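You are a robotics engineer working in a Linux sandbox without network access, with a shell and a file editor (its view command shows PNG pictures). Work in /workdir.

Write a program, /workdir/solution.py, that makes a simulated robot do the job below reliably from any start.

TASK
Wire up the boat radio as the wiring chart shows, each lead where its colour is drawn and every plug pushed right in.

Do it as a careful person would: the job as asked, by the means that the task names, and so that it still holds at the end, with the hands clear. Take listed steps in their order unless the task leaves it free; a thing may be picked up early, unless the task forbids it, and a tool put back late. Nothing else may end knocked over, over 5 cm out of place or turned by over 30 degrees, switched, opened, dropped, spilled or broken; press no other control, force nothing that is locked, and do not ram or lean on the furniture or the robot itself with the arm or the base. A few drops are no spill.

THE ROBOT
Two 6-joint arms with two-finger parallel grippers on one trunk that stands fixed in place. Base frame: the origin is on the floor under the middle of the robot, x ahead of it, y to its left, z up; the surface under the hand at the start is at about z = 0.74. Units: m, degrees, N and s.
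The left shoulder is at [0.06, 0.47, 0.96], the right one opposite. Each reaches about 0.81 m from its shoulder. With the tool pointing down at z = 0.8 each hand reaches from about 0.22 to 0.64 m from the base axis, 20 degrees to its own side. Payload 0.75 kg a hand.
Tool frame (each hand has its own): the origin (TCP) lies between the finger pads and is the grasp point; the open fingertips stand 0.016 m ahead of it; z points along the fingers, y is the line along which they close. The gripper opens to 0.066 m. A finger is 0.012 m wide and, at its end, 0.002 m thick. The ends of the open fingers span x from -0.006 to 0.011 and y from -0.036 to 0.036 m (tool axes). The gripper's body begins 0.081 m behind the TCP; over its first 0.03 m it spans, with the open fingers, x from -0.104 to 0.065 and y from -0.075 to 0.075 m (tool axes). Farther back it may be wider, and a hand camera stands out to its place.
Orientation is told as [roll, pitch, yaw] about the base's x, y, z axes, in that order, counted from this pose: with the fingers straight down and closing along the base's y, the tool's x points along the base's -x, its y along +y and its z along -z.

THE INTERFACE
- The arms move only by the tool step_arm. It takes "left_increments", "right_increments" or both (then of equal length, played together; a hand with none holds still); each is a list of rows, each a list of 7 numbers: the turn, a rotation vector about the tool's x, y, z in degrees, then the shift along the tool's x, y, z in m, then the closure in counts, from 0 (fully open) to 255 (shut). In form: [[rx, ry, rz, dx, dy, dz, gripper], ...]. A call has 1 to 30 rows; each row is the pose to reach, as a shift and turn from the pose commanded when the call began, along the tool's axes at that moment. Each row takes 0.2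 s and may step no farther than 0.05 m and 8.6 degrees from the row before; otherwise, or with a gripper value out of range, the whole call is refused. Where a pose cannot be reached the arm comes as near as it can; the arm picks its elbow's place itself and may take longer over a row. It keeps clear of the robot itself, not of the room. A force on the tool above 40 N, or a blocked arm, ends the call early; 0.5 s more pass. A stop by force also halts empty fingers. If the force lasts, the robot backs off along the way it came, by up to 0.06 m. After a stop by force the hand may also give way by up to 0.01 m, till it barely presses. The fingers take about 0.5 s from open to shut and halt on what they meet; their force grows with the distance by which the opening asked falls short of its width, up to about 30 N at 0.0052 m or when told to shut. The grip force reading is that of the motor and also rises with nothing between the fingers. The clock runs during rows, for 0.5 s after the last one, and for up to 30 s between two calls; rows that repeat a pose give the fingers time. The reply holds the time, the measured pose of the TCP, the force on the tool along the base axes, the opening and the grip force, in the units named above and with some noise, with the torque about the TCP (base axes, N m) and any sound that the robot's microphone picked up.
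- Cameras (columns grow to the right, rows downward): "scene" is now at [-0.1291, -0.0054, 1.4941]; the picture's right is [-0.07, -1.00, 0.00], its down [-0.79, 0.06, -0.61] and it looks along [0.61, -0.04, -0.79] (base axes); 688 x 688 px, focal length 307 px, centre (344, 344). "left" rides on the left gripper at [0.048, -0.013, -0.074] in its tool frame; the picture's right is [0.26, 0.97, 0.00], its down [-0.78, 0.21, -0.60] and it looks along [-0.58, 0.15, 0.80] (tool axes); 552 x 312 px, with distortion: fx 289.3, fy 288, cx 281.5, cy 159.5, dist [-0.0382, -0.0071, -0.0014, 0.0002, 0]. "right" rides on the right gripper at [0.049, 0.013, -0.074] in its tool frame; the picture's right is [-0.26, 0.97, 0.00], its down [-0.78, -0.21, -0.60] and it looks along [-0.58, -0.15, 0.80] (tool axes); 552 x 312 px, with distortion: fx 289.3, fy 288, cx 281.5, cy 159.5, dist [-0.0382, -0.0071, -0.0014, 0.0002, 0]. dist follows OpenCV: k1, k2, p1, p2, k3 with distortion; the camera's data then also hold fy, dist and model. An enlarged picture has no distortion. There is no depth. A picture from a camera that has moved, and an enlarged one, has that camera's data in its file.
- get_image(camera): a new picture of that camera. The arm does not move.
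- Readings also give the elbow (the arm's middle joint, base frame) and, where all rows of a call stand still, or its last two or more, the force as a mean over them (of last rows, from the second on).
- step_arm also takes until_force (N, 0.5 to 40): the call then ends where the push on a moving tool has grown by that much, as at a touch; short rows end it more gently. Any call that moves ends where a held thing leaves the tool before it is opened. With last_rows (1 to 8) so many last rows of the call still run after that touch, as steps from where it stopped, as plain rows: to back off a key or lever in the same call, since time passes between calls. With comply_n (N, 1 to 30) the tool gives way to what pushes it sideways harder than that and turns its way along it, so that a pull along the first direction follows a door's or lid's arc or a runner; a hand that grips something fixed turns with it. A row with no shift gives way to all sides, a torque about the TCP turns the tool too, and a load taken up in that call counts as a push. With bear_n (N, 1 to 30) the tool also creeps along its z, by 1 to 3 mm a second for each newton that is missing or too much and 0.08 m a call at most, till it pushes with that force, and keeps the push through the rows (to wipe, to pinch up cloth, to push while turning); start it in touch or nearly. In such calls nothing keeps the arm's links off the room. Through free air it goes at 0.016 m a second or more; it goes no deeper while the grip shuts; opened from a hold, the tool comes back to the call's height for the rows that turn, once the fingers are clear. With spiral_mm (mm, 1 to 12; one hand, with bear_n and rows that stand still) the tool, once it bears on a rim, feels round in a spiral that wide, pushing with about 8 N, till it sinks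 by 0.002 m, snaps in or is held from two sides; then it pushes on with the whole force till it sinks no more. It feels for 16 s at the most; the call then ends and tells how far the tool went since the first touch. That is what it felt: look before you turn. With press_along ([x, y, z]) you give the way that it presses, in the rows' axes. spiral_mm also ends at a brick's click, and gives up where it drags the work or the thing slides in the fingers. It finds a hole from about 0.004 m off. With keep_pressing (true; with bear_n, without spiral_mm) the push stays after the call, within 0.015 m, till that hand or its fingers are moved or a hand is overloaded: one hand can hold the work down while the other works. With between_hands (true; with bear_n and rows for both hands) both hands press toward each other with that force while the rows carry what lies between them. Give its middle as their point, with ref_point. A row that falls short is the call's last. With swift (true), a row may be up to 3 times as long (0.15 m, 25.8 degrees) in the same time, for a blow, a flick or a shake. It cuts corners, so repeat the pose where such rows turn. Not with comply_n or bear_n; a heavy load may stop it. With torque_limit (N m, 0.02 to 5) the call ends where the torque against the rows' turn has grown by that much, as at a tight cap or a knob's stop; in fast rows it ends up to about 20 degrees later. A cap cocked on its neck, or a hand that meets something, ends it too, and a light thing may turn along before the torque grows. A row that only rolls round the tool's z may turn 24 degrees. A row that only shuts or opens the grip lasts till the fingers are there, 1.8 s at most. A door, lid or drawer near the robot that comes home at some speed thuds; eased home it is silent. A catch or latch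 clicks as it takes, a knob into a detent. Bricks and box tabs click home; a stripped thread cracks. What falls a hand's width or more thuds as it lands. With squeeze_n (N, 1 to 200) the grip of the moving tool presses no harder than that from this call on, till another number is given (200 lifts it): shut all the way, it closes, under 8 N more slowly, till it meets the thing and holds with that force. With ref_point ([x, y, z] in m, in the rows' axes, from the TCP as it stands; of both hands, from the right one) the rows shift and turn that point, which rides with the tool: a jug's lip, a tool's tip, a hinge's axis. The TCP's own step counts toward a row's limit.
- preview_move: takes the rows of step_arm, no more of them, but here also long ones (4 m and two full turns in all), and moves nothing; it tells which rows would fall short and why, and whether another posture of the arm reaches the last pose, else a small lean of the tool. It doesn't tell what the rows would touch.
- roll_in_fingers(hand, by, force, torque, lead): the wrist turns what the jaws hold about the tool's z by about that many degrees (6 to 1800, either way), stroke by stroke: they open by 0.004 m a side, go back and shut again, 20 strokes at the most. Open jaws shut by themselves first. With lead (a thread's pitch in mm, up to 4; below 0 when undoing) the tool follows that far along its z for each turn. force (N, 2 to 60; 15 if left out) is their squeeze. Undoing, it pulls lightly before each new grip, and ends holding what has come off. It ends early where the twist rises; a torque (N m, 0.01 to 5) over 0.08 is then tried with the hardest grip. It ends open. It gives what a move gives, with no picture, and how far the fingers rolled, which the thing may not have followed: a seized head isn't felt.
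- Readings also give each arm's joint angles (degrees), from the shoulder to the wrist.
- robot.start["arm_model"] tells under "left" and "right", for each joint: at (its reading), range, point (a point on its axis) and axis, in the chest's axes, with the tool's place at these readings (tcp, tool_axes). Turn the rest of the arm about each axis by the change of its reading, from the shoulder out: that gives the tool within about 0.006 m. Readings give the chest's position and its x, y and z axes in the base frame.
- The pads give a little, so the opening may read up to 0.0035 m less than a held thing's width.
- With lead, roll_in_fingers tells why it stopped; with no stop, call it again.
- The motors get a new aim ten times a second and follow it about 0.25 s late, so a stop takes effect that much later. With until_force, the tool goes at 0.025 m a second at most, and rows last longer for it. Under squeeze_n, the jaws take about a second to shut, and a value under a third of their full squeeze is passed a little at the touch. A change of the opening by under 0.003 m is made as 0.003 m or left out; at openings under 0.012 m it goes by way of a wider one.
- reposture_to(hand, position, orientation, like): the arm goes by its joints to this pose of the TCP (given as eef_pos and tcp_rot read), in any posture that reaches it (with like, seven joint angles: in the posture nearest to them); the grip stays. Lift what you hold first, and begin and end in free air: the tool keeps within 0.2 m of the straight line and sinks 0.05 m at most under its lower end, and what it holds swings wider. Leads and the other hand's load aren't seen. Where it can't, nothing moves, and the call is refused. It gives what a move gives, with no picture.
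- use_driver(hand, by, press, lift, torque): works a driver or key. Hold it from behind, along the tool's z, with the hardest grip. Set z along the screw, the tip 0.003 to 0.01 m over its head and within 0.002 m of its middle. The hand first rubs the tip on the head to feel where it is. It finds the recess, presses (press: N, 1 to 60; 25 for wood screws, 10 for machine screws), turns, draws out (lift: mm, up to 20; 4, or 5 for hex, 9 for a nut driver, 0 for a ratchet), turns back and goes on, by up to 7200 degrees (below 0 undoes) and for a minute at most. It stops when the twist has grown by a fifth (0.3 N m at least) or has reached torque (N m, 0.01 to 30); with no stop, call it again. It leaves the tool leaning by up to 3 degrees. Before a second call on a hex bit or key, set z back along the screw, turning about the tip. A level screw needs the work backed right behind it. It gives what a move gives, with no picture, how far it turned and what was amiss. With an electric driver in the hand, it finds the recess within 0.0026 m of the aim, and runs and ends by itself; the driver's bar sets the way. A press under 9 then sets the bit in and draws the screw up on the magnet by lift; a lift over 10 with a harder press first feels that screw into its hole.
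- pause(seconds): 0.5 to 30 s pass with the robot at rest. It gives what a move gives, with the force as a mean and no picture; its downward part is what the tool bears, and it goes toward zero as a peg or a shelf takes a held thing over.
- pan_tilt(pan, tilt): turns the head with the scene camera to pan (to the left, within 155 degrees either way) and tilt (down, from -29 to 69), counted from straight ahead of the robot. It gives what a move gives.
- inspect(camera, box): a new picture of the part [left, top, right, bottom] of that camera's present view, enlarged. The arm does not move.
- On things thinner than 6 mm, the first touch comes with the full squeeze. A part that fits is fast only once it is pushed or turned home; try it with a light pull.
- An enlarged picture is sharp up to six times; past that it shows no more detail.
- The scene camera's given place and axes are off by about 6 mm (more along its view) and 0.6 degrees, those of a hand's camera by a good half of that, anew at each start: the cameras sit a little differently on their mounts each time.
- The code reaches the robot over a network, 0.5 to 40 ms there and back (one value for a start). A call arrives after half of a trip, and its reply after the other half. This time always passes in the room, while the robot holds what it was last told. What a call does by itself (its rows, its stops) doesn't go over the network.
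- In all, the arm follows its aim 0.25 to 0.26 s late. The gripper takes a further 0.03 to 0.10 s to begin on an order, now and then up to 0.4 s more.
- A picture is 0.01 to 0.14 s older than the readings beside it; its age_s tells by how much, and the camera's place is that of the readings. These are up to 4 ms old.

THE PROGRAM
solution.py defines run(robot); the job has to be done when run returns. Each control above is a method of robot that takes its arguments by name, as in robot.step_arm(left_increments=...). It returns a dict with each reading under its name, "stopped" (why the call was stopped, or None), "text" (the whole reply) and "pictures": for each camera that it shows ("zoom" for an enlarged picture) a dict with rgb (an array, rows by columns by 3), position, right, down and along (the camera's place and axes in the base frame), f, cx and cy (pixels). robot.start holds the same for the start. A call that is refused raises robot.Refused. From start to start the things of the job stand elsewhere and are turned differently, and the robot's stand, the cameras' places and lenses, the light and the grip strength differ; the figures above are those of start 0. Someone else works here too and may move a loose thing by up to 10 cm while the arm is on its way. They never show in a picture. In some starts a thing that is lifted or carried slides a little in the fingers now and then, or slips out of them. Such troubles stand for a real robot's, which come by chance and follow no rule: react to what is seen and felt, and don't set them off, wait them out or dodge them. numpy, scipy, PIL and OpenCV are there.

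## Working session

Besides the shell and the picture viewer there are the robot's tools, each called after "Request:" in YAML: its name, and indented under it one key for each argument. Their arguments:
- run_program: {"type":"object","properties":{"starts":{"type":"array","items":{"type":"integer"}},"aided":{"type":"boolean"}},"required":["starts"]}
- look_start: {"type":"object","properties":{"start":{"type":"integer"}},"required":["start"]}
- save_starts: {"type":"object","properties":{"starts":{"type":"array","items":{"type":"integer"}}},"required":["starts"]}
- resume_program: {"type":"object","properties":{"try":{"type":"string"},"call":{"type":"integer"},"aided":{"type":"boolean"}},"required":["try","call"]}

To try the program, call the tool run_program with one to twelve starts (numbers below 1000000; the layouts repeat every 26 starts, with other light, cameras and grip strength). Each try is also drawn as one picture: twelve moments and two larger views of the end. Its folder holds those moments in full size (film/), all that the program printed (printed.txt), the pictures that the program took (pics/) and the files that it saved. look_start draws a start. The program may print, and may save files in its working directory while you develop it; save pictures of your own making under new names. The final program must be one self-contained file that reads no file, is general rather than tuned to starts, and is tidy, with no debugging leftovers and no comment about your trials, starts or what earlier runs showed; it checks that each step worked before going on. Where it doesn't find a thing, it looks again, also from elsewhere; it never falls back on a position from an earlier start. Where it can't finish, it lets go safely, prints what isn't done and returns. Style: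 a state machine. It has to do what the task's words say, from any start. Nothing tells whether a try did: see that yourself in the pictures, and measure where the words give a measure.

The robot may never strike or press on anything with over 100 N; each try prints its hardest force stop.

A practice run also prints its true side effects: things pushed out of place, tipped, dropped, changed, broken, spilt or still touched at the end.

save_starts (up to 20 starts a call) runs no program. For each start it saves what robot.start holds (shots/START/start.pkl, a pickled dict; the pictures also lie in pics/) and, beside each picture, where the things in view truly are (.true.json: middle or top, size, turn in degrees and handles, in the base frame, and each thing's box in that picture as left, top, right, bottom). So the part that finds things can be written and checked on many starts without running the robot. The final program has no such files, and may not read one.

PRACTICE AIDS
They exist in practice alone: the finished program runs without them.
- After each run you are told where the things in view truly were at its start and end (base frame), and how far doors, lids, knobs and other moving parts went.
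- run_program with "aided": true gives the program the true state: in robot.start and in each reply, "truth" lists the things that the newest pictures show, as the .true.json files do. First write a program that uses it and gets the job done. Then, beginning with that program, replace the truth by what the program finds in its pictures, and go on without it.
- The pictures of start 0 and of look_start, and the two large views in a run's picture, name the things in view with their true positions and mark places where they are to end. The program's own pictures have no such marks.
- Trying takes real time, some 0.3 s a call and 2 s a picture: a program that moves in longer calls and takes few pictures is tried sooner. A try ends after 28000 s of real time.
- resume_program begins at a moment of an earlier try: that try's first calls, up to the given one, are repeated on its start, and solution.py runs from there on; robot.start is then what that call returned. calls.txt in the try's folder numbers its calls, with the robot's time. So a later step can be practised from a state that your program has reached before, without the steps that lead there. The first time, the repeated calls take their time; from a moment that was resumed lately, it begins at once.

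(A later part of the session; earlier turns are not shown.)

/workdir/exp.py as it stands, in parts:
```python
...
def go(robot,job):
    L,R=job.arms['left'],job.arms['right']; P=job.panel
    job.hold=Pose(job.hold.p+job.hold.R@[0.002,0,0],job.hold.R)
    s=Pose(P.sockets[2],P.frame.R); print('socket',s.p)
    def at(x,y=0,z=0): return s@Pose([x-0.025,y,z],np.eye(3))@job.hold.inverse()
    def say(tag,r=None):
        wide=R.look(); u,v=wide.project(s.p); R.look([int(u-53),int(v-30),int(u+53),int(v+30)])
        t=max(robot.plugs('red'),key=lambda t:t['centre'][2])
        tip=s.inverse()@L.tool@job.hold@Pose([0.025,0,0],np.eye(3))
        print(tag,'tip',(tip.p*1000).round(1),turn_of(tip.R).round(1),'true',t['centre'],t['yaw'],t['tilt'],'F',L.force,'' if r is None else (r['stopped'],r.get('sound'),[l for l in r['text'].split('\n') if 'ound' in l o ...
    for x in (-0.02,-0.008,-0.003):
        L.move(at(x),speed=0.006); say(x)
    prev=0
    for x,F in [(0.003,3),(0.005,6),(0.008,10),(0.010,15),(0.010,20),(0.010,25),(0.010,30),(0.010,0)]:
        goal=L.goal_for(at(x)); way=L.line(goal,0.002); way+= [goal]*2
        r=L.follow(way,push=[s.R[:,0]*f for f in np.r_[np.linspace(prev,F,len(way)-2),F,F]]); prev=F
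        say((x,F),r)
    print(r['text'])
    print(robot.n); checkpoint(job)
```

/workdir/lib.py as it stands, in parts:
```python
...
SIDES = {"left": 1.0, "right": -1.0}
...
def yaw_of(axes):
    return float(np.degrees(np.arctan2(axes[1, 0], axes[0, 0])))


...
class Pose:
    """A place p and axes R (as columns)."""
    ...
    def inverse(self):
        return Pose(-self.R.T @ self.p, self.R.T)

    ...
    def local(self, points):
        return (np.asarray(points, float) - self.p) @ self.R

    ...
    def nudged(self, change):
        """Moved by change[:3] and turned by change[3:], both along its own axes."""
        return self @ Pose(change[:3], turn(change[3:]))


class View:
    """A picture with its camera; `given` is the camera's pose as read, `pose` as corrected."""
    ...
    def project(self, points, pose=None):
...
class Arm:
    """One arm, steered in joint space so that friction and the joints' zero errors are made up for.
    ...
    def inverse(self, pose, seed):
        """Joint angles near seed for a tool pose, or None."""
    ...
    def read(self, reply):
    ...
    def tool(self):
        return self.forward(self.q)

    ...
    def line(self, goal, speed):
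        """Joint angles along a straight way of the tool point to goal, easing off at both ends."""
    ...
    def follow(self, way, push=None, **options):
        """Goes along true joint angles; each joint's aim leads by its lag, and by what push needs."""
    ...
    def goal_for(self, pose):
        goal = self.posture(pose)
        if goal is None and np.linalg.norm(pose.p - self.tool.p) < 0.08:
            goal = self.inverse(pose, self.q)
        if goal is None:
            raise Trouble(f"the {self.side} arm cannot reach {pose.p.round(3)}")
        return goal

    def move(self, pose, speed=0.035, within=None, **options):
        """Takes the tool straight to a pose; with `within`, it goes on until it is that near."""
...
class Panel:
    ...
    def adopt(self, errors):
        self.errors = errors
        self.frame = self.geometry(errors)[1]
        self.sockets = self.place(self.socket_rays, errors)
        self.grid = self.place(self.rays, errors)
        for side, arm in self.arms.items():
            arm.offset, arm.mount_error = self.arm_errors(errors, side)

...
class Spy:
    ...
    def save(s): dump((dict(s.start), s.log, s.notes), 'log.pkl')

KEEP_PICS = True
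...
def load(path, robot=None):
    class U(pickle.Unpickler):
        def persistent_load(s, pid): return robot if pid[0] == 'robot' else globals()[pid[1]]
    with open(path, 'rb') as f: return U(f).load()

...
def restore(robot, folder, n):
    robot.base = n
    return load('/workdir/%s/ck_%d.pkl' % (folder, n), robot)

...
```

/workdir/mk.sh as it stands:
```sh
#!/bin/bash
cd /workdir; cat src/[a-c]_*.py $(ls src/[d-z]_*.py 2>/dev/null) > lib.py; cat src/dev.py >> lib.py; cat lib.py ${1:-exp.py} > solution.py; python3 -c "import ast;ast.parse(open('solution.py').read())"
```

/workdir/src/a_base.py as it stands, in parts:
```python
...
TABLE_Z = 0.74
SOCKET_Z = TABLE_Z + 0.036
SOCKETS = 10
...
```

View /workdir/v/m.png

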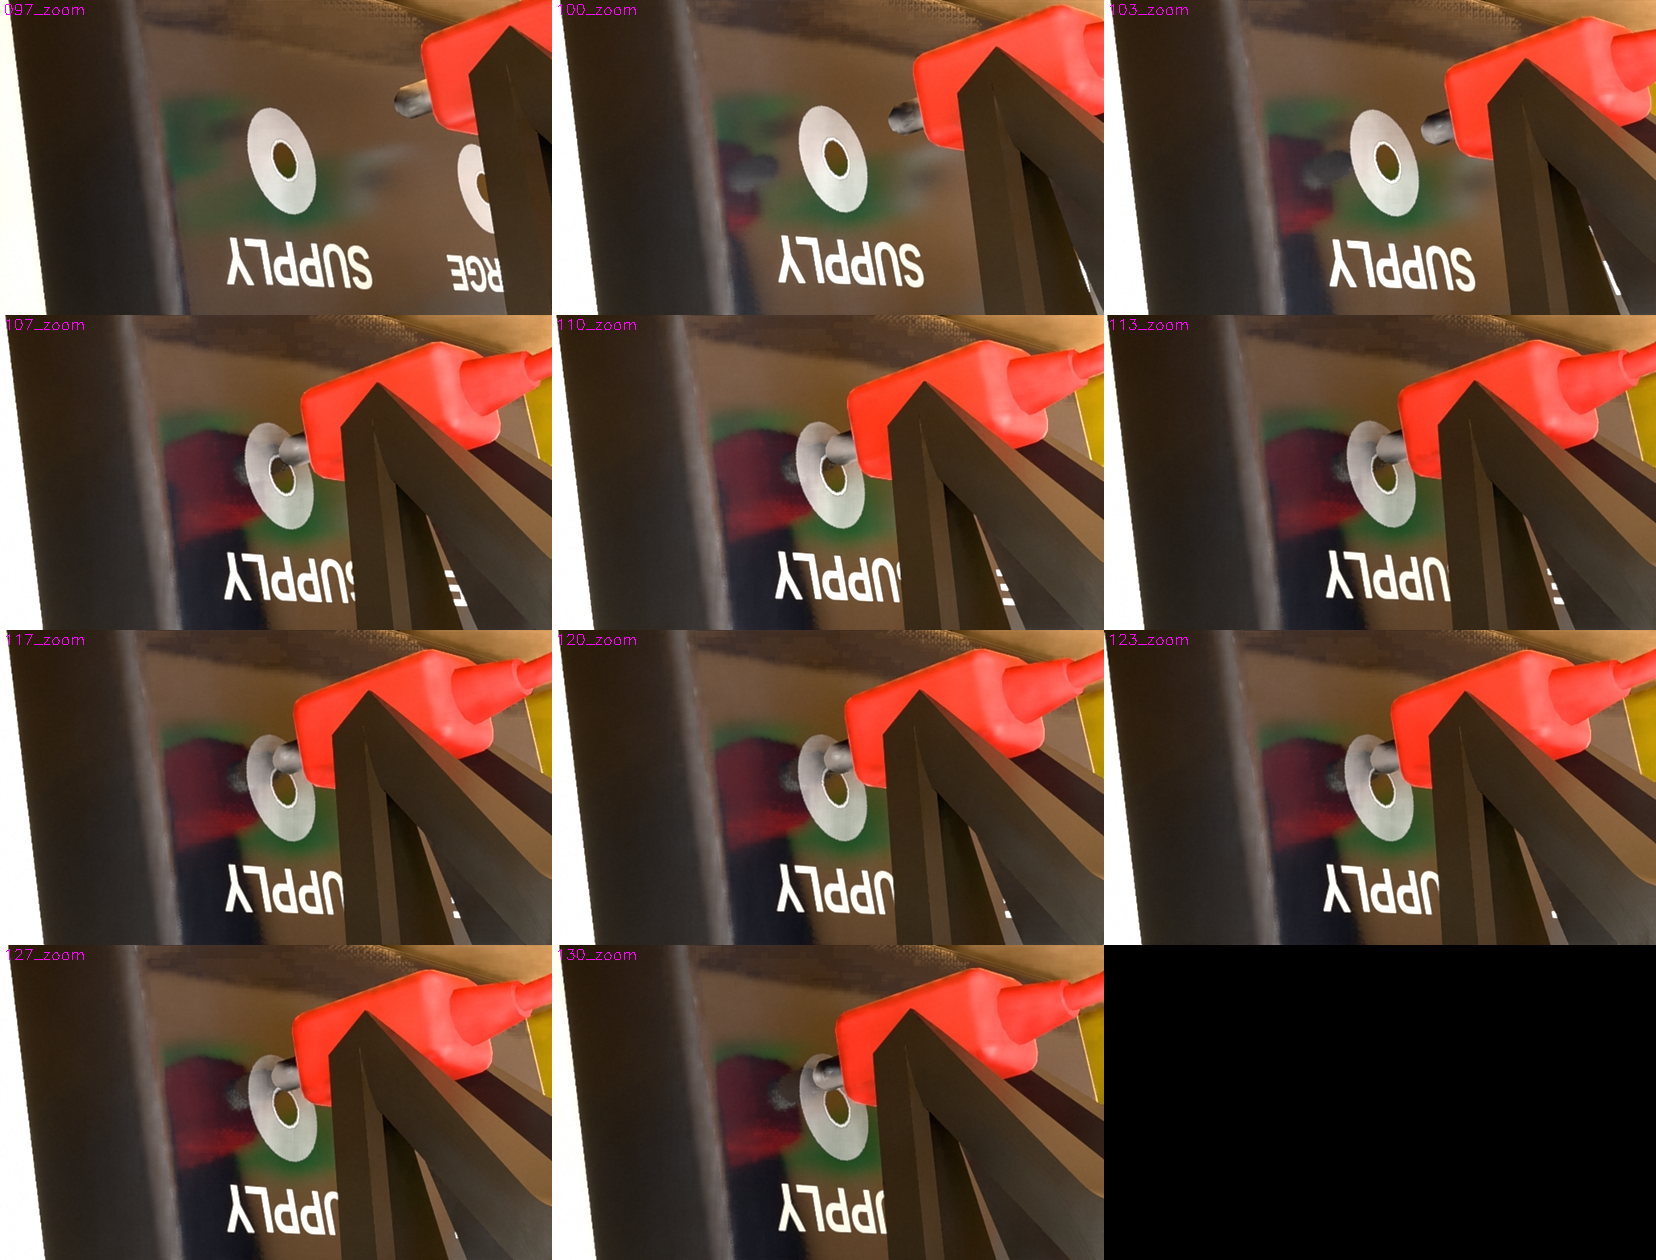

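```bash
cd /workdir; cat > t1.py <<'E'
import lib; from lib import *
class J: pass
lib.J=J
for st in (0,2,4,5):
    job=load(f'runs/011_start{st}/ck_40.pkl'); P=job.panel
    for z in (0.776,0.780,0.784):
        lib.SOCKET_Z=z
        fit=least_squares(P.misfit,P.errors/P.PRIOR,loss='soft_l1',f_scale=2.0,max_nfev=30); P.adopt(fit.x*P.PRIOR)
        print(st,z,round(fit.cost,1),P.frame.p[0].round(4),round(yaw_of(P.frame.R),2),P.frame.local(P.sockets)[[0,2,9],1]*1000,'eye',(P.errors[:3]*1000).round(1),P.errors[3:6].round(2),'mounts',[(a.mount_error[:3]*1000).round(1) for a in P.arms.values()])
E
python3 t1.py
```

```text
0 0.776 14.1 0.5222 0.51 [ 299.4688  123.9379 -416.695 ] eye [ 1.8  2.6 -0.2] [-0.35 -1.21 -0.29] mounts [array([-2.9,  0.6, -3.1]), array([ 1.7, -2. , -1.3])]
0 0.78 11.6 0.5229 0.59 [ 300.0079  124.7415 -415.1135] eye [ 1.7  1.4 -1.2] [-0.23 -1.27 -0.35] mounts [array([-2.5,  1.6, -3.6]), array([ 1.5, -1.2, -1.9])]
0 0.784 14.0 0.5235 0.67 [ 300.5033  125.5113 -413.5568] eye [ 1.5  0.1 -2.2] [-0.12 -1.32 -0.41] mounts [array([-2.2,  2.7, -4.2]), array([ 1.3, -0.4, -2.5])]
2 0.776 13.6 0.5159 0.01 [ 295.6958  120.5994 -420.8081] eye [-1.6  5.9 -8.1] [-0.25 -0.27 -0.31] mounts [array([-1.9,  2.1,  3.3]), array([3.4, 0.5, 0.3])]
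2 0.78 12.2 0.5159 0.05 [ 295.3412  120.5214 -420.1386] eye [-1.5  4.6 -9.6] [-0.17 -0.28 -0.34] mounts [array([-1.5,  3.1,  2.9]), array([ 2.8,  1.1, -0.8])]
2 0.784 15.9 0.5159 0.08 [ 294.9675  120.4293 -419.4751] eye [ -1.5   3.3 -11. ] [-0.08 -0.29 -0.36] mounts [array([-1. ,  4.2,  2.5]), array([ 2.2,  1.6, -1.8])]
4 0.776 15.6 0.5183 0.07 [ 296.1665  120.6001 -419.9273] eye [ 1.5  7.9 -2.2] [-0.14 -0.07 -0.01] mounts [array([ 0.1, -0.5, -1.3]), array([-0.3,  1.3, 10.8])]
4 0.78 12.6 0.5184 0.15 [ 296.0514  120.7673 -419.0807] eye [ 1.6  6.3 -3.7] [-0.07 -0.09 -0.06] mounts [array([ 0.5,  0.4, -1.7]), array([-1. ,  1.9,  9.7])]
4 0.784 15.2 0.5185 0.23 [ 295.9564  120.9647 -418.2139] eye [ 1.6  4.7 -5. ] [ 0.01 -0.12 -0.12] mounts [array([ 0.8,  1.3, -2.2]), array([-1.6,  2.6,  8.7])]
5 0.776 13.2 0.5213 0.39 [ 296.7575  121.9584 -418.6613] eye [-1.3 -0.3  6.2] [-0.21  0.02 -0.7 ] mounts [array([ 0.6, -0.6,  2.9]), array([ 1.9, -0.6,  1.2])]
5 0.78 8.7 0.5216 0.45 [ 296.7248  122.2162 -417.6267] eye [-1.3 -1.5  4.9] [-0.11 -0.01 -0.74] mounts [array([1. , 0.4, 2.5]), array([1.4, 0.1, 0.4])]
5 0.784 9.5 0.5219 0.51 [ 296.6883  122.4739 -416.5875] eye [-1.4 -2.7  3.7] [-0.   -0.03 -0.78] mounts [array([1.3, 1.3, 2. ]), array([ 0.9,  0.8, -0.3])]
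```

```bash
cd /workdir; sed -i 's/SOCKET_Z = TABLE_Z + 0.036/SOCKET_Z = TABLE_Z + 0.04/' src/a_base.py; ./mk.sh; python3 - <<'E'
import cv2,numpy as np
R=[]
for st in (0,4,5):
    R.append(np.hstack([cv2.imread(f'runs/011_start{st}/pics/{n}.png') for n in ('000_left','015_left')]+[cv2.imread(sorted(__import__('glob').glob(f'runs/011_start{st}/pics/*right.png'))[1])]))
cv2.imwrite('v/m.png',np.vstack(R))
E
```

```text
(no output)
```

View /workdir/v/m.png

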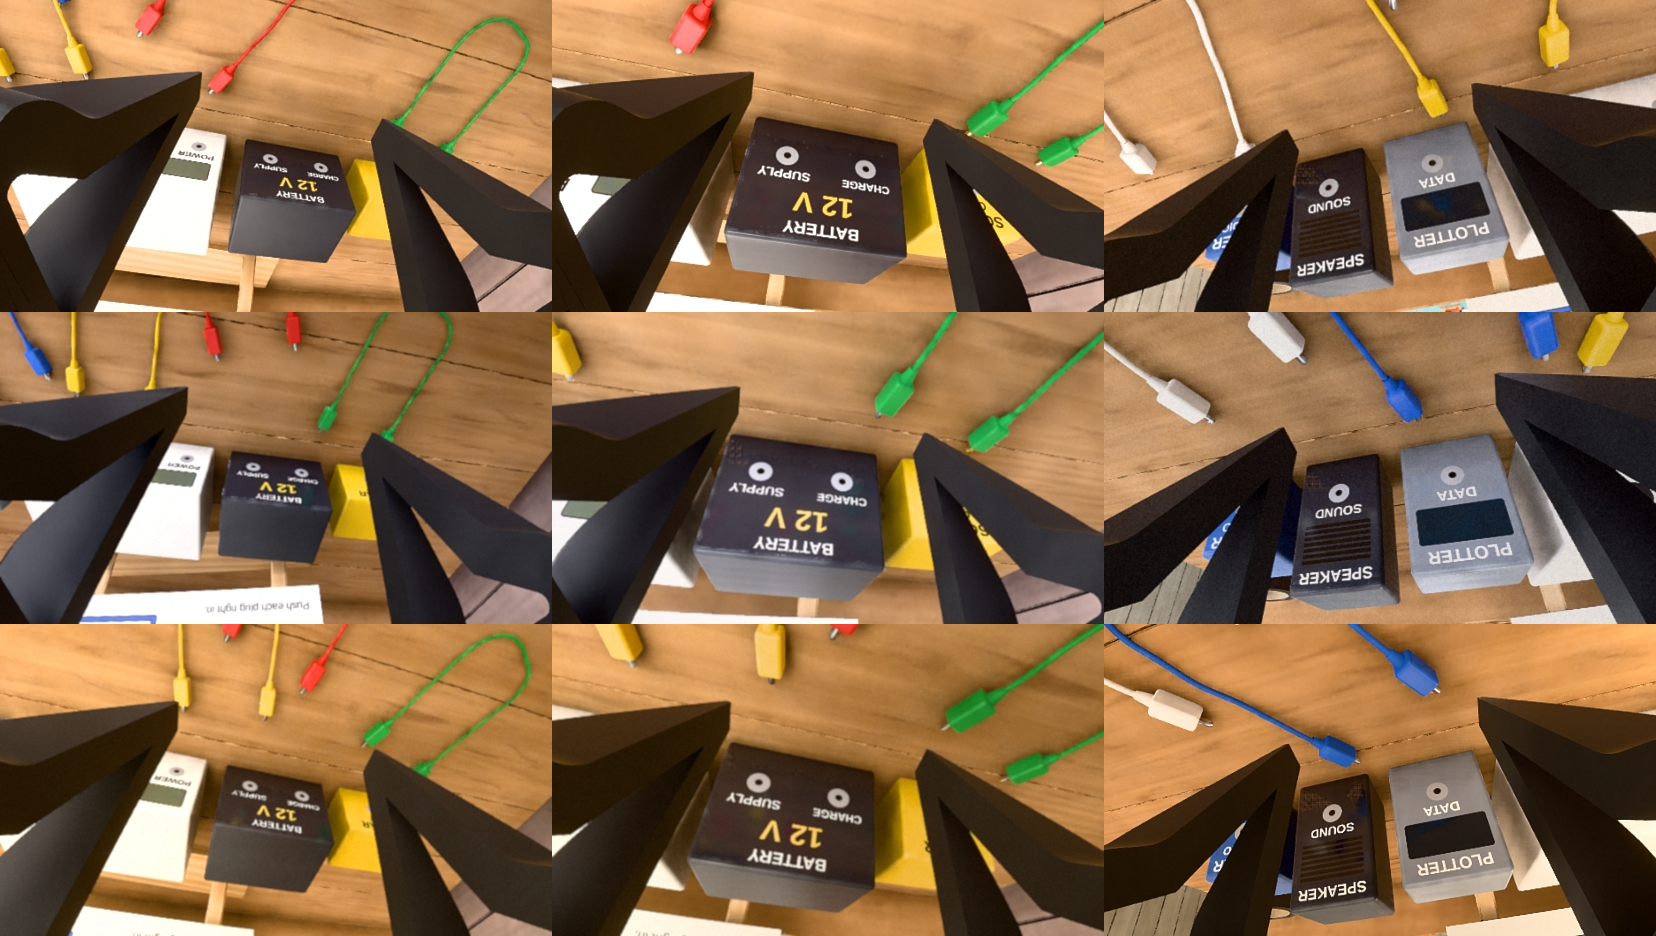

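```bash
cd /workdir; cat > t2.py <<'E'
import lib; from lib import *
from scipy.ndimage import map_coordinates
class R0: pass
data=[]
for st in range(20):
    s=pickle.load(open(f'shots/{st}/start.pkl','rb')); r=R0(); r.start=s
    for side in SIDES:
        a=Arm(r,side); v=View(s['pictures'][side])
        g=v.rgb.max(-1).astype(np.float32)
        bg=np.median(g[:60,150:400]); 
        bright=(cv2.GaussianBlur(g,(0,0),0.7)>0.5*(bg+45)).astype(np.uint8)
        n,lab=cv2.connectedComponents(bright); k=np.bincount(lab[:40].ravel())[1:].argmax()+1
        out=(lab==k).astype(np.uint8)
        d=cv2.distanceTransform(out,cv2.DIST_L2,5)-cv2.distanceTransform(1-out,cv2.DIST_L2,5); d-=0.5*np.sign(d)
        data.append((a.mount,v,cv2.GaussianBlur(d,(0,0),0.8),a.width,out))
V0=np.array([[0.012,0.047,0.0],[0.006,0.035,0.016],[0.006,0.033,0.016],[-0.006,0.033,0.016],[-0.008,0.033,0.004]])
def pts(V):
    t=lambda n:np.linspace(0.12,0.88,n)[:,None]
    P=np.vstack([V[0]+(V[1]-V[0])*t(8),V[2]+(V[3]-V[2])*t(5),V[3]+(V[4]-V[3])*t(6)])
    return np.vstack([P,P*[1,-1,1]])
pri=np.r_[.003,.003,.004,.35,.35,.35]
def res(V,e,d):
    m,v,D,w,_=d; px=v.project(pts(V),m.nudged(e*pri))
    return np.r_[map_coordinates(D,px[:,::-1].T,order=1,mode='nearest')/0.7,e]
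V=V0.copy(); E=np.zeros((len(data),6))
for i,d in enumerate(data): E[i]=least_squares(lambda e:res(V,e,d),E[i],loss='soft_l1').x
vp=np.array([[.01,.01,1e-5],[.005,.001,.0003],[.005,1e-5,.0003],[.005,1e-5,.0003],[.01,1e-5,1e-5]])
from scipy.sparse import lil_matrix
n=len(res(V,E[0],data[0])); S=lil_matrix((n*len(data)+15,15+6*len(data))); S[:,:15]=1
for i in range(len(data)): S[i*n:(i+1)*n,15+6*i:21+6*i]=1
f=lambda x:np.concatenate([res(V0+x[:15].reshape(5,3)*vp,x[15+6*i:21+6*i],d) for i,d in enumerate(data)]+[x[:15]])
fit=least_squares(f,np.r_[np.zeros(15),E.ravel()],loss='soft_l1',jac_sparsity=S,max_nfev=150,diff_step=None,x_scale='jac')
V=V0+fit.x[:15].reshape(5,3)*vp; E=fit.x[15:].reshape(-1,6)
print(V*1000); print('mean',(E*pri).mean(0)*[1e3,1e3,1e3,1,1,1],'sd',(E*pri).std(0)*[1e3,1e3,1e3,1,1,1])
print([np.median(np.abs(res(V,e,d)[:-6])*0.7).round(2) for e,d in zip(E,data)][:12])
for st in (0,2,4,5): print(st,(E[2*st:2*st+2,:3]*pri[:3]*1000).round(1).tolist())
ims=[]
for i in (0,1,8,9):
    m,v,D,w,o=data[i]; im=cv2.resize(v.rgb[...,::-1],None,fx=3,fy=3,interpolation=cv2.INTER_CUBIC)
    for p in v.project(pts(V),m.nudged(E[i]*pri)): cv2.circle(im,tuple(((p+.5)*3).astype(int)),2,(0,255,0),-1)
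    ims.append(im[150:600,360:1300])
cv2.imwrite('v/m.png',np.vstack([np.hstack(ims[:2]),np.hstack(ims[2:])]))
E
python3 t2.py
```

```text
[[10.5035 43.9099 -0.0006]
 [ 7.1837 35.2441 16.0875]
 [ 5.1329 32.9978 16.1703]
 [-3.9851 32.9999 16.105 ]
 [-4.4303 33.0018  4.0007]]
mean [ 0.095   0.3783  0.9966 -0.0371  0.0367 -0.0185] sd [2.0791 1.923  2.5998 0.1952 0.1975 0.1128]
[np.float64(0.84), np.float64(0.53), np.float64(1.13), np.float64(0.64), np.float64(0.71), np.float64(0.64), np.float64(0.66), np.float64(0.8), np.float64(0.7), np.float64(1.88), np.float64(1.3), np.float64(1.18)]
0 [[-1.8, 1.6, -0.0], [0.8, -2.3, -2.0]]
2 [[-3.2, 4.5, 2.9], [3.3, 1.8, 0.8]]
4 [[1.0, 0.8, 0.9], [0.3, 2.1, 5.6]]
5 [[1.0, -0.6, 2.0], [-1.1, 2.4, -3.1]]
```

View /workdir/v/m.png

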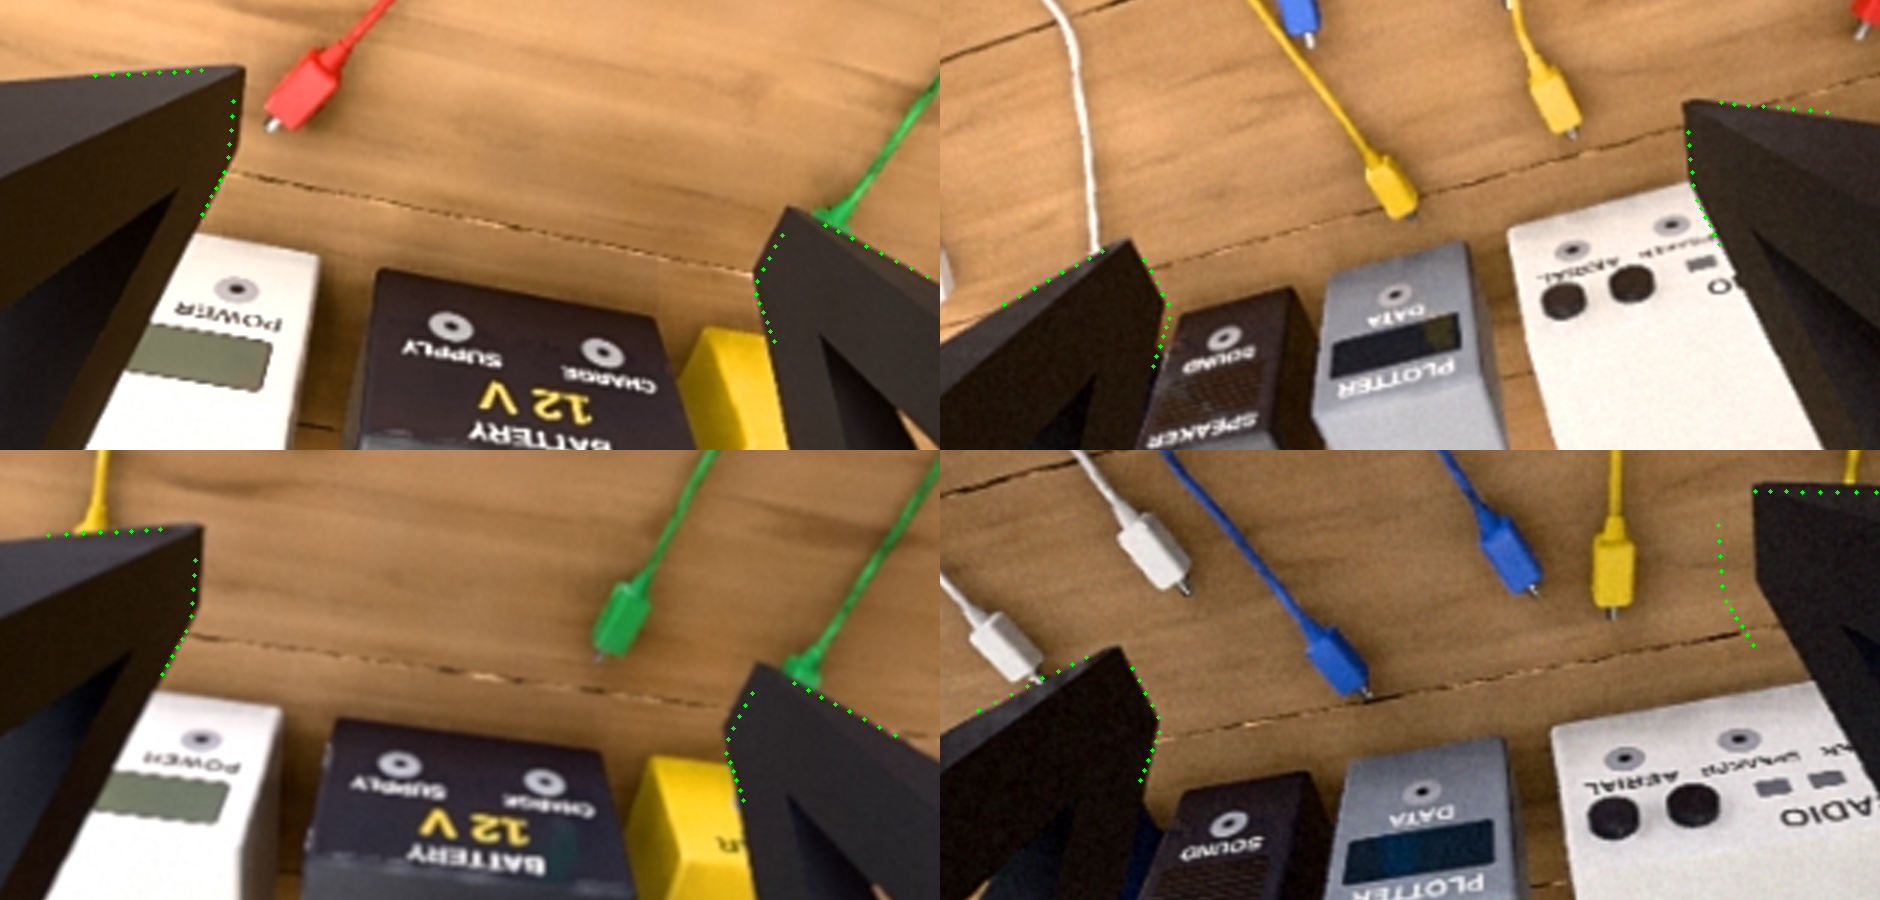

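```bash
cd /workdir; sed -i 's/cv2.GaussianBlur(d,(0,0),0.8),a.width/cv2.GaussianBlur(d.astype(float),(0,0),0.8),a.width/; s/max_nfev=150,diff_step=None,x_scale=.jac.)/max_nfev=100,tr_solver="exact",x_scale="jac")/; s/jac_sparsity=S,//' t2.py
python3 - <<'E'
s=open('t2.py').read()
s=s.replace("bg=np.median(g[:60,150:400]); ","bg=np.median(g[:90,150:400]); fg=np.percentile(g[100:200,:100],50)")
s=s.replace("0.5*(bg+45)","0.5*(bg+fg)")
s=s.replace("E[i],loss='soft_l1').x","E[i],loss='soft_l1',f_scale=5).x")
s=s.replace("""fit=least_squares(f,""","""from scipy.optimize._numdiff import approx_derivative,group_columns
from scipy.sparse import csr_matrix
S=csr_matrix(S); G=group_columns(S)
fit=least_squares(f,jac=lambda x:approx_derivative(f,x,method='3-point',abs_step=0.01,sparsity=(S,G)).toarray(),x0=""")
s=s.replace("max_nfev=100","max_nfev=40")
open('t2.py','w').write(s)
E
time python3 t2.py
```

```text
[[10.5623 45.9446 -0.0029]
 [ 6.3927 35.4764 16.3535]
 [ 1.8889 32.9805 18.371 ]
 [-4.9148 33.0021 16.552 ]
 [-4.7729 33.0128  4.0035]]
mean [ -46.9203   44.6815 -137.4476   -3.6432   -0.4257    0.3872] sd [155.9581  87.4647 252.8041   2.6708   1.6916   6.2087]
[np.float64(0.42), np.float64(2.79), np.float64(0.28), np.float64(1.31), np.float64(0.33), np.float64(0.86), np.float64(0.32), np.float64(0.82), np.float64(0.3), np.float64(1.24), np.float64(0.4), np.float64(1.21)]
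0 [[-1.4, -4.1, -1.2], [-195.4, 261.1, -903.4]]
2 [[-2.1, -5.9, 4.8], [-17.9, 159.9, -291.2]]
4 [[1.7, -9.1, 0.3], [200.3, -2.4, -70.7]]
5 [[2.2, -9.5, 4.9], [-66.7, 37.6, -92.6]]
real	0m8.833s
user	0m12.605s
sys	0m0.168s
```

View /workdir/v/m.png

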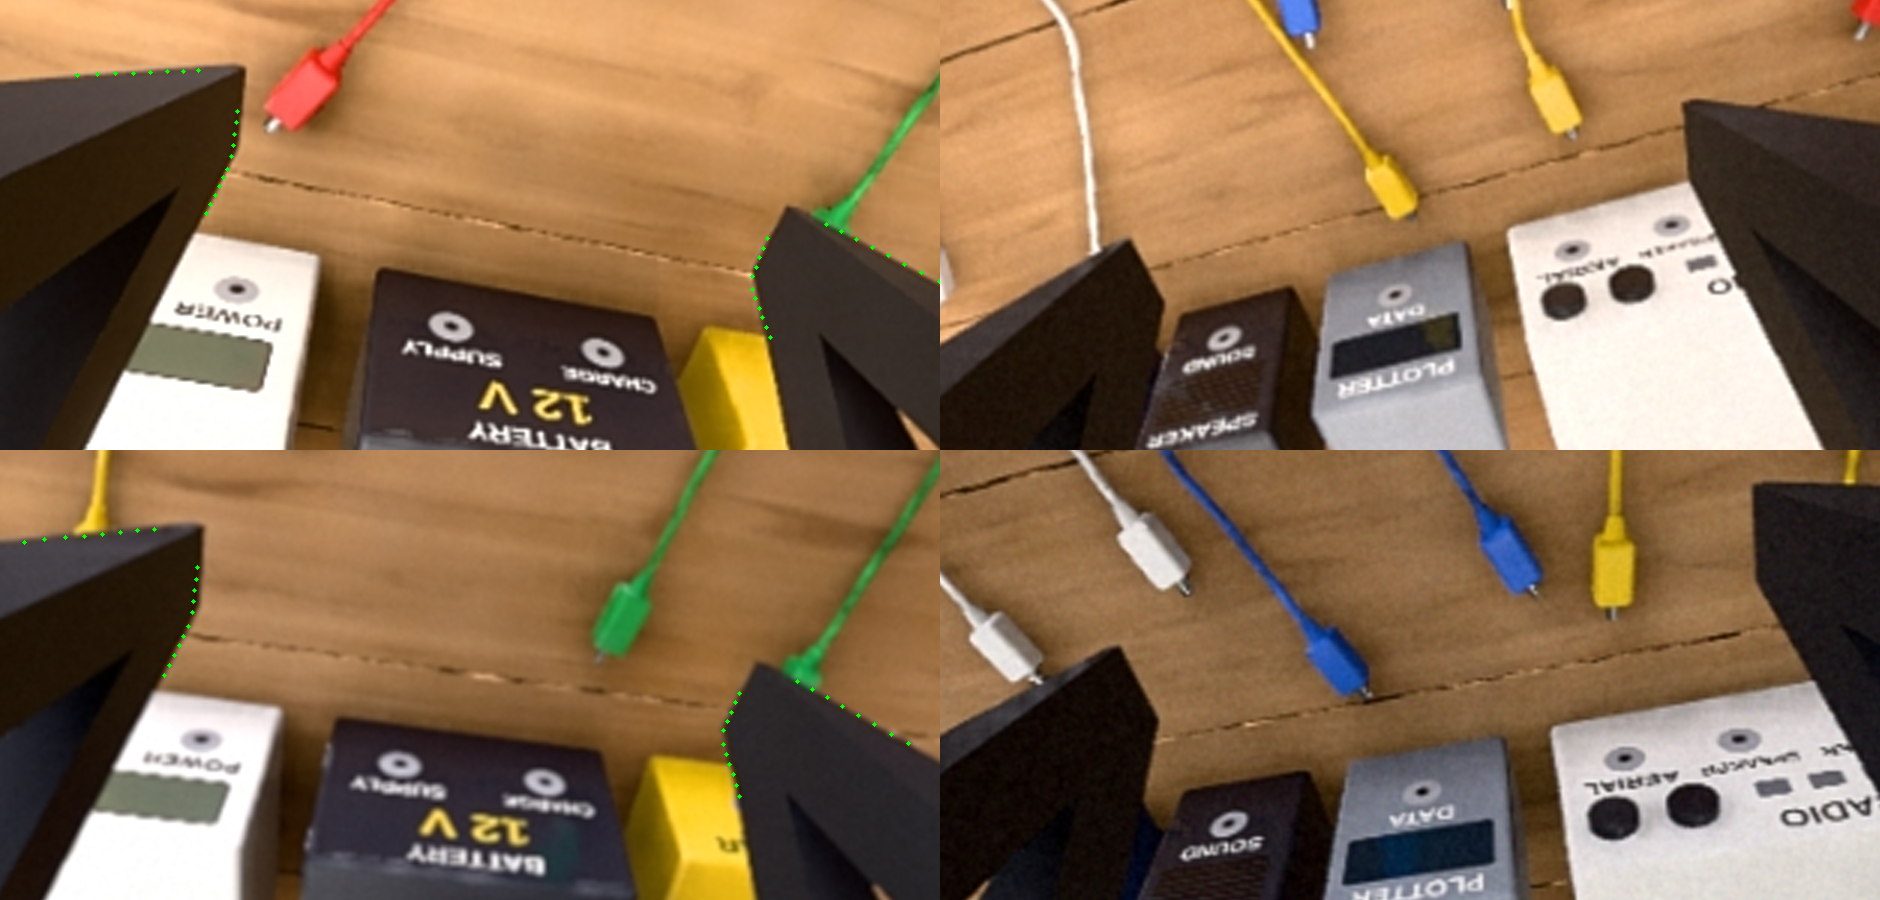

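```bash
cd /workdir; sed -i 's/fg=np.percentile(g\[100:200,:100\],50)/fg=np.percentile(g,20)/' t2.py;  python3 t2.py
```

```text
[[10.5672 44.1901 -0.0002]
 [ 9.8372 38.9167  7.0575]
 [ 0.3274 32.999   7.6005]
 [ 0.4525 32.9995  8.4499]
 [-0.3356 32.9971  4.0036]]
mean [ 0.3292  2.6457 -7.6048 -0.1448 -0.0022 -0.0127] sd [2.6997 2.4649 4.8862 0.5441 0.0765 0.6292]
[np.float64(0.15), np.float64(0.18), np.float64(0.1), np.float64(0.21), np.float64(0.22), np.float64(0.13), np.float64(0.09), np.float64(0.08), np.float64(0.19), np.float64(0.11), np.float64(0.1), np.float64(0.25)]
0 [[-1.3, 5.3, -10.9], [0.7, -0.2, -9.4]]
2 [[-2.5, 6.5, -4.3], [2.9, 3.7, -8.0]]
4 [[2.2, 4.0, -9.8], [-2.1, 3.7, 2.8]]
5 [[2.3, 0.8, -4.3], [-2.3, 6.3, -14.4]]
```

```bash
cd /workdir; python3 - <<'E'
s=open('t2.py').read()
s=s.replace("return np.r_[map_coordinates(D,px[:,::-1].T,order=1,mode='nearest')/0.7,e]","r=map_coordinates(D,px[:,::-1].T,order=1,mode='nearest')/0.7\n    return np.r_[r/(1+r*r)**0.25,e]")
s=s.replace("vp=np.array([[.01,.01,1e-5],[.005,.001,.0003],[.005,1e-5,.0003],[.005,1e-5,.0003],[.01,1e-5,1e-5]])","vp=np.array([[.01,.01,1e-6],[.005,.001,1e-6],[1e-6,1e-6,.0002],[.005,1e-6,.0002],[.01,1e-6,1e-6]])")
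s=s.replace("loss='soft_l1',max_nfev","max_nfev").replace(",loss='soft_l1',f_scale=5","")
open('t2.py','w').write(s)
E
python3 t2.py
```

```text
[[12.3379 43.189  -0.    ]
 [ 8.841  37.0314 16.    ]
 [ 6.     33.     15.3949]
 [-0.2405 33.     15.7543]
 [-2.028  33.      4.    ]]
mean [ 0.3944 -0.5915 -1.3952  0.017   0.0021  0.0179] sd [2.4863 2.0824 4.6241 0.0814 0.1448 0.3811]
[np.float64(0.28), np.float64(0.38), np.float64(0.28), np.float64(0.25), np.float64(0.26), np.float64(0.21), np.float64(0.2), np.float64(0.16), np.float64(0.21), np.float64(0.23), np.float64(0.24), np.float64(0.27)]
0 [[-1.3, 1.9, -5.3], [0.7, -3.1, -4.2]]
2 [[-2.5, 2.8, 1.9], [2.9, 0.4, -2.1]]
4 [[2.1, 0.6, -3.8], [-2.0, 0.2, 8.8]]
5 [[2.3, -2.4, 1.3], [-0.8, 0.3, -1.8]]
```

```bash
cd /workdir; python3 - <<'E'
s=open('t2.py').read()
s=s.replace("V0=np.array([[0.012,0.047,0.0],[0.006,0.035,0.016],[0.006,0.033,0.016],[-0.006,0.033,0.016],[-0.008,0.033,0.004]])","V0=np.array([[0.014,0.045,-0.004],[0.010,0.036,0.016],[0.0095,0.0335,0.016],[-0.001,0.0335,0.016],[-0.003,0.0335,0.002]])")
s=s.replace("vp=np.array([[.01,.01,1e-6],[.005,.001,1e-6],[1e-6,1e-6,.0002],[.005,1e-6,.0002],[.01,1e-6,1e-6]])","vp=np.array([[.01,.01,1e-6],[.005,.001,1e-6],[1e-6,.001,.0002],[.005,.001,.0002],[.01,.001,1e-6]])")
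s=s.replace("pri=np.r_[.003,.003,.004,.35,.35,.35]","pri=np.r_[.0023,.0023,.0045,.35,.35,.35]").replace("for i in (0,1,8,9):","for i in (8,9,10,11):").replace("im[150:600,360:1300]","im[150:520,360:1300]")
open('t2.py','w').write(s)
E
python3 t2.py
```

```text
[[12.4503 44.011  -4.    ]
 [ 8.4496 35.1482 16.    ]
 [ 9.5    33.3407 15.4741]
 [-1.2905 33.2297 15.9089]
 [-4.7671 33.8545  2.    ]]
mean [ 0.4626  0.1915 -1.0867 -0.0107  0.0108  0.065 ] sd [2.2746 2.1051 4.4172 0.097  0.1277 0.2992]
[np.float64(0.15), np.float64(0.28), np.float64(0.18), np.float64(0.23), np.float64(0.27), np.float64(0.18), np.float64(0.14), np.float64(0.16), np.float64(0.22), np.float64(0.2), np.float64(0.18), np.float64(0.18)]
0 [[-1.7, 2.8, -5.3], [1.1, -2.2, -4.1]]
2 [[-2.8, 3.6, 1.8], [3.1, 1.4, -2.2]]
4 [[1.6, 1.5, -3.9], [-1.5, 1.0, 8.8]]
5 [[1.9, -1.4, 1.2], [-0.4, 1.2, -1.5]]
```

View /workdir/v/m.png

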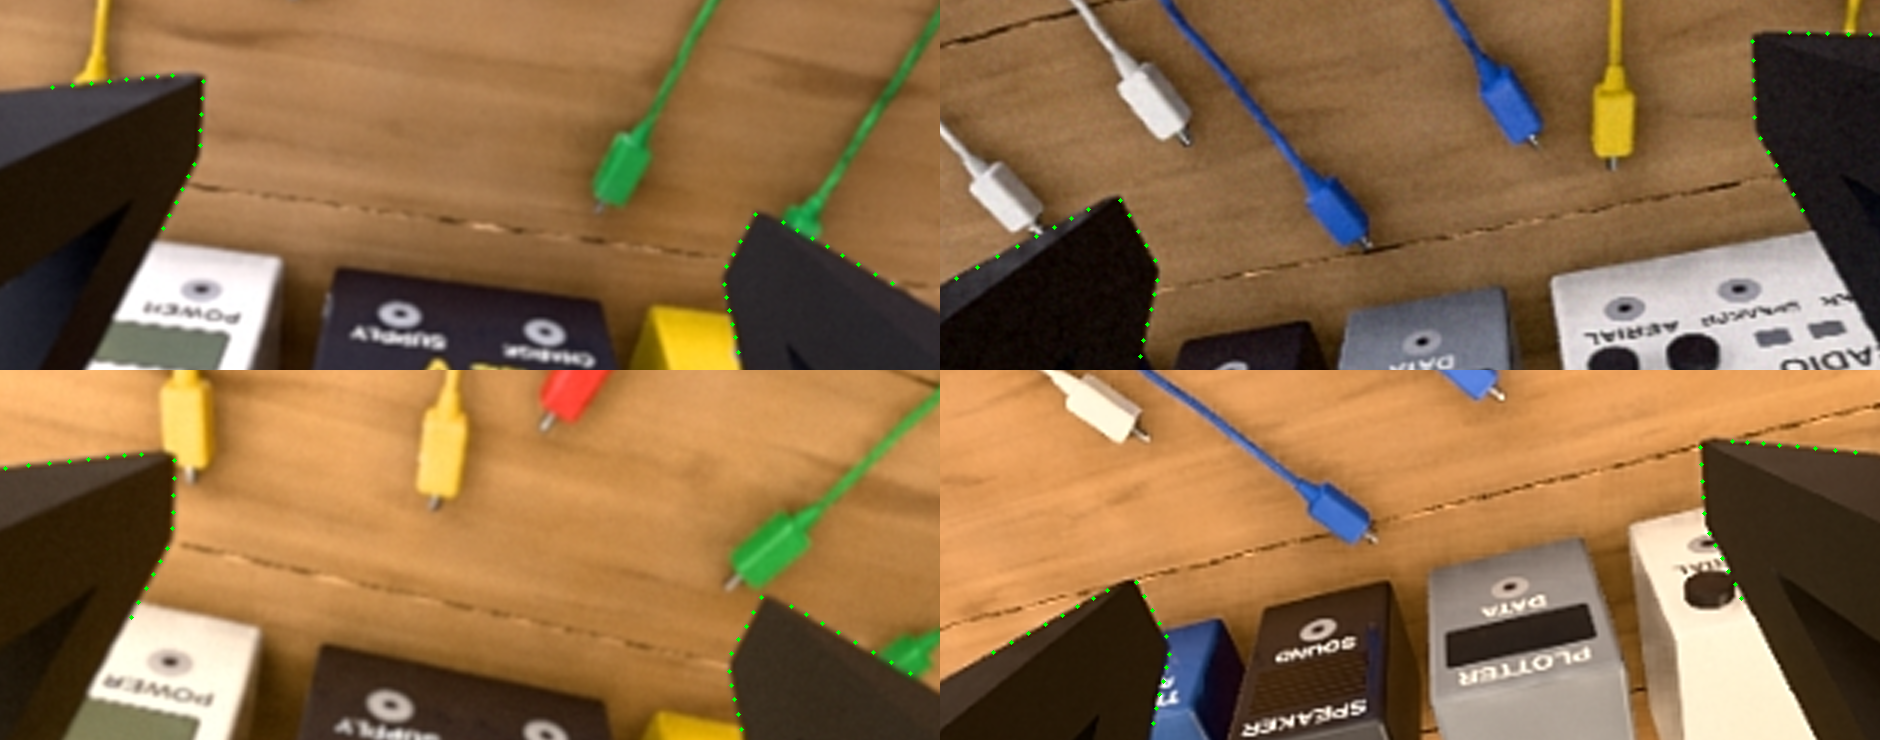

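```bash
cd /workdir; python3 - <<'E'
s=open('exp.py').read()
s=s.replace("s=Pose(P.sockets[2],P.frame.R)","s=Pose(P.sockets[2]+[0.0045,0.0005,0.0035],P.frame.R)")
s=s.replace("(0.010,25),(0.010,30),(0.010,0)]","(0.010,25),(0.010,0),(0.008,-4),(0.008,-8),(0.008,-12),(0.008,-16),(0.008,-20)]")
s=s.replace("    print(r['text'])\n","")
open('exp.py','w').write(s)
E
./mk.sh
```

```text
(no output)
```

Request:
resume_program:
  try: "runs/012_start2"
  call: 78
  aided: true

```text
start 2: the program ran to its end; ended at 113 s after 45 calls; force stops 0; side effects: rs red lead b is still touched; picture: runs/014_start2/film.png
truly, at the start (base frame, m): yellow radio lead middle [0.296, -0.089, 0.745]; yellow radio plug middle [0.367, 0.011, 0.748], turned -62.0 degrees; yellow radio plug middle [0.411, -0.075, 0.748], turned -57.0 degrees; red radio lead middle [0.282, 0.094, 0.743]; red radio plug middle [0.365, 0.181, 0.748], turned -67.0 degrees; red radio plug middle [0.401, 0.092, 0.748], turned -67.0 degrees; green radio lead middle [0.32, 0.238, 0.743]; green radio plug middle [0.416, 0.281, 0.748], turned -78.0 degrees; green radio plug middle [0.436, 0.187, 0.748], turned -78.0 degrees; white radio lead middle [0.261, -0.348, 0.743]; white radio plug middle [0.374, -0.309, 0.748], turned -94.0 degrees; white radio plug middle [0.367, -0.404, 0.748], turned -94.0 degrees; blue radio lead middle [0.34, -0.184, 0.744]; blue radio plug middle [0.464, -0.167, 0.748], turned -101.0 degrees; blue radio plug middle [0.428, -0.253, 0.748], turned -102.0 degrees
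truly, at the end (base frame, m): yellow radio lead middle [0.296, -0.089, 0.745]; yellow radio plug middle [0.367, 0.011, 0.748], turned -62.0 degrees; yellow radio plug middle [0.411, -0.075, 0.748], turned -57.0 degrees; red radio lead middle [0.35, 0.095, 0.752]; red radio plug middle [0.365, 0.181, 0.748], turned -67.0 degrees; red radio plug middle [0.499, 0.119, 0.78], turned -89.0 degrees; green radio lead middle [0.32, 0.238, 0.743]; green radio plug middle [0.416, 0.281, 0.748], turned -78.0 degrees; green radio plug middle [0.436, 0.187, 0.748], turned -78.0 degrees; white radio lead middle [0.261, -0.348, 0.743]; white radio plug middle [0.374, -0.309, 0.748], turned -94.0 degrees; white radio plug middle [0.367, -0.404, 0.748], turned -94.0 degrees; blue radio lead middle [0.34, -0.184, 0.744]; blue radio plug middle [0.464, -0.167, 0.748], turned -101.0 degrees; blue radio plug middle [0.428, -0.253, 0.748], turned -102.0 degrees; wiring chart middle [0.769, -0.028, 0.948], turned -110.0 degrees
socket [0.5204 0.1211 0.7795]
-0.02 tip [-21.3  -0.7   1.2] [-0.2  0.  -0.1] true [0.474, 0.12, 0.781] -90.0 90 F [-5.2  6.1  1.8] 
-0.008 tip [-8.7 -0.9  0.8] [-0.1  0.1 -0. ] true [0.486, 0.12, 0.781] -90.0 90 F [-5.8  5.5  1.7] 
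-0.003 tip [-3.7  0.1  0.4] [-0.1  0.1  0. ] true [0.491, 0.121, 0.781] -90.0 90 F [-6.3  5.7  1.3] 
(0.003, 3) tip [ 2.6 -1.  -0.5] [-0.1  0.1  0.3] true [0.498, 0.12, 0.78] -90.0 90 F [-7.08  2.72  2.05] (None, None, [])
(0.005, 6) tip [ 4.2 -1.1 -0.5] [-0.2  0.3 -0. ] true [0.499, 0.12, 0.78] -90.0 90 F [-11.68   5.23   1.06] (None, None, [])
(0.008, 10) tip [ 5.8 -0.7 -0.7] [0.4 0.3 0. ] true [0.501, 0.12, 0.78] -90.0 90 F [-20.36   8.5    3.98] (None, None, [])
(0.01, 15) tip [10.  -0.8 -0.8] [-0.1  0.1  0.1] true [0.505, 0.12, 0.78] -90.0 90 F [-24.08   8.48   4.2 ] (None, None, [])
(0.01, 20) tip [10.1 -0.8 -0.8] [-0.2  0.1  0.1] true [0.505, 0.12, 0.78] -90.0 90 F [-14.81  -4.93  -1.87] (None, None, [])
(0.01, 25) tip [10.1 -0.7 -0.8] [-0.1  0.1  0. ] true [0.505, 0.12, 0.78] -90.0 90 F [-18.02  -6.22  -6.11] (None, None, [])
(0.01, 0) tip [ 9.5 -1.  -0.3] [ 0.  -0.1  0. ] true [0.505, 0.12, 0.78] -90.0 90 F [ 5.99 -6.85 -3.79] (None, None, [])
(0.008, -4) tip [ 9.1 -1.1 -0.1] [-0.3 -0.3 -0.3] true [0.505, 0.12, 0.78] -90.0 90 F [10.37 -4.69 -6.11] (None, None, [])
(0.008, -8) tip [ 8.3 -0.9  0.1] [ 0.1 -0.2 -0.4] true [0.504, 0.12, 0.78] -90.0 90 F [14.33 -5.27 -7.59] (None, None, [])
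(0.008, -12) tip [ 7.4 -0.9  0.1] [ 0.3 -0.2 -0.5] true [0.503, 0.12, 0.78] -91.0 90 F [14.03 -3.95 -5.4 ] (None, None, [])
(0.008, -16) tip [ 5.5 -1.2 -0.2] [ 0.2  0.1 -0. ] true [0.501, 0.12, 0.78] -90.0 90 F [13.42 -1.04  0.71] (None, None, [])
(0.008, -20) tip [ 3.7 -1.3 -0.4] [-0.2  0.4  0.9] true [0.499, 0.119, 0.78] -89.0 90 F [5.6  8.22 6.21] (None, None, [])
123
```

```bash
cd /workdir; cat > exp.py <<'E'
class J: pass
def run(robot):
    robot=Spy(robot)
    try: go(robot, restore(robot,'runs/012_start2',78))
    finally: robot.save()
def go(robot,job):
    global KEEP_PICS; KEEP_PICS=False
    L,R=job.arms['left'],job.arms['right']; P=job.panel
    job.hold=Pose(job.hold.p+job.hold.R@[0.002,0,0],job.hold.R)
    s=Pose(P.sockets[2]+[0.0045,-0.0004,0.003],P.frame.R)
    def at(x,y=0,z=0): return s@Pose([x-0.025,y,z],np.eye(3))@job.hold.inverse()
    def tip(): return (s.inverse()@L.tool@job.hold@Pose([0.025,0,0],np.eye(3))).p*1000
    def push(pose,F0,F):
        goal=L.goal_for(pose); way=L.line(goal,0.002)+[goal]*2
        return L.follow(way,push=[s.R[:,0]*f for f in np.r_[np.linspace(F0,F,len(way)-2),F,F]])
    L.move(at(-0.02),speed=0.01)
    for y,z in [(0,0),(1,0),(-1,0),(0,1),(0,-1),(2,0),(-2,0),(0,2),(0,-2),(3,0),(-3,0),(0,3),(0,-3)]:
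        y/=1000;z/=1000
        L.move(at(-0.008,y,z),speed=0.004); L.move(at(-0.002,y,z),speed=0.002); a=tip()
        L.move(at(0.000,y,z),speed=0.002); b=tip()
        push(at(0.003,y,z),0,2); c=tip()
        push(at(0.004,y,z),2,5); d=tip()
        print((y*1e3,z*1e3),a.round(1),b.round(1),c.round(1),d.round(1))
        push(at(-0.004,y,z),0,-2); L.move(at(-0.016),speed=0.004)
E
./mk.sh
```

```text
(no output)
```

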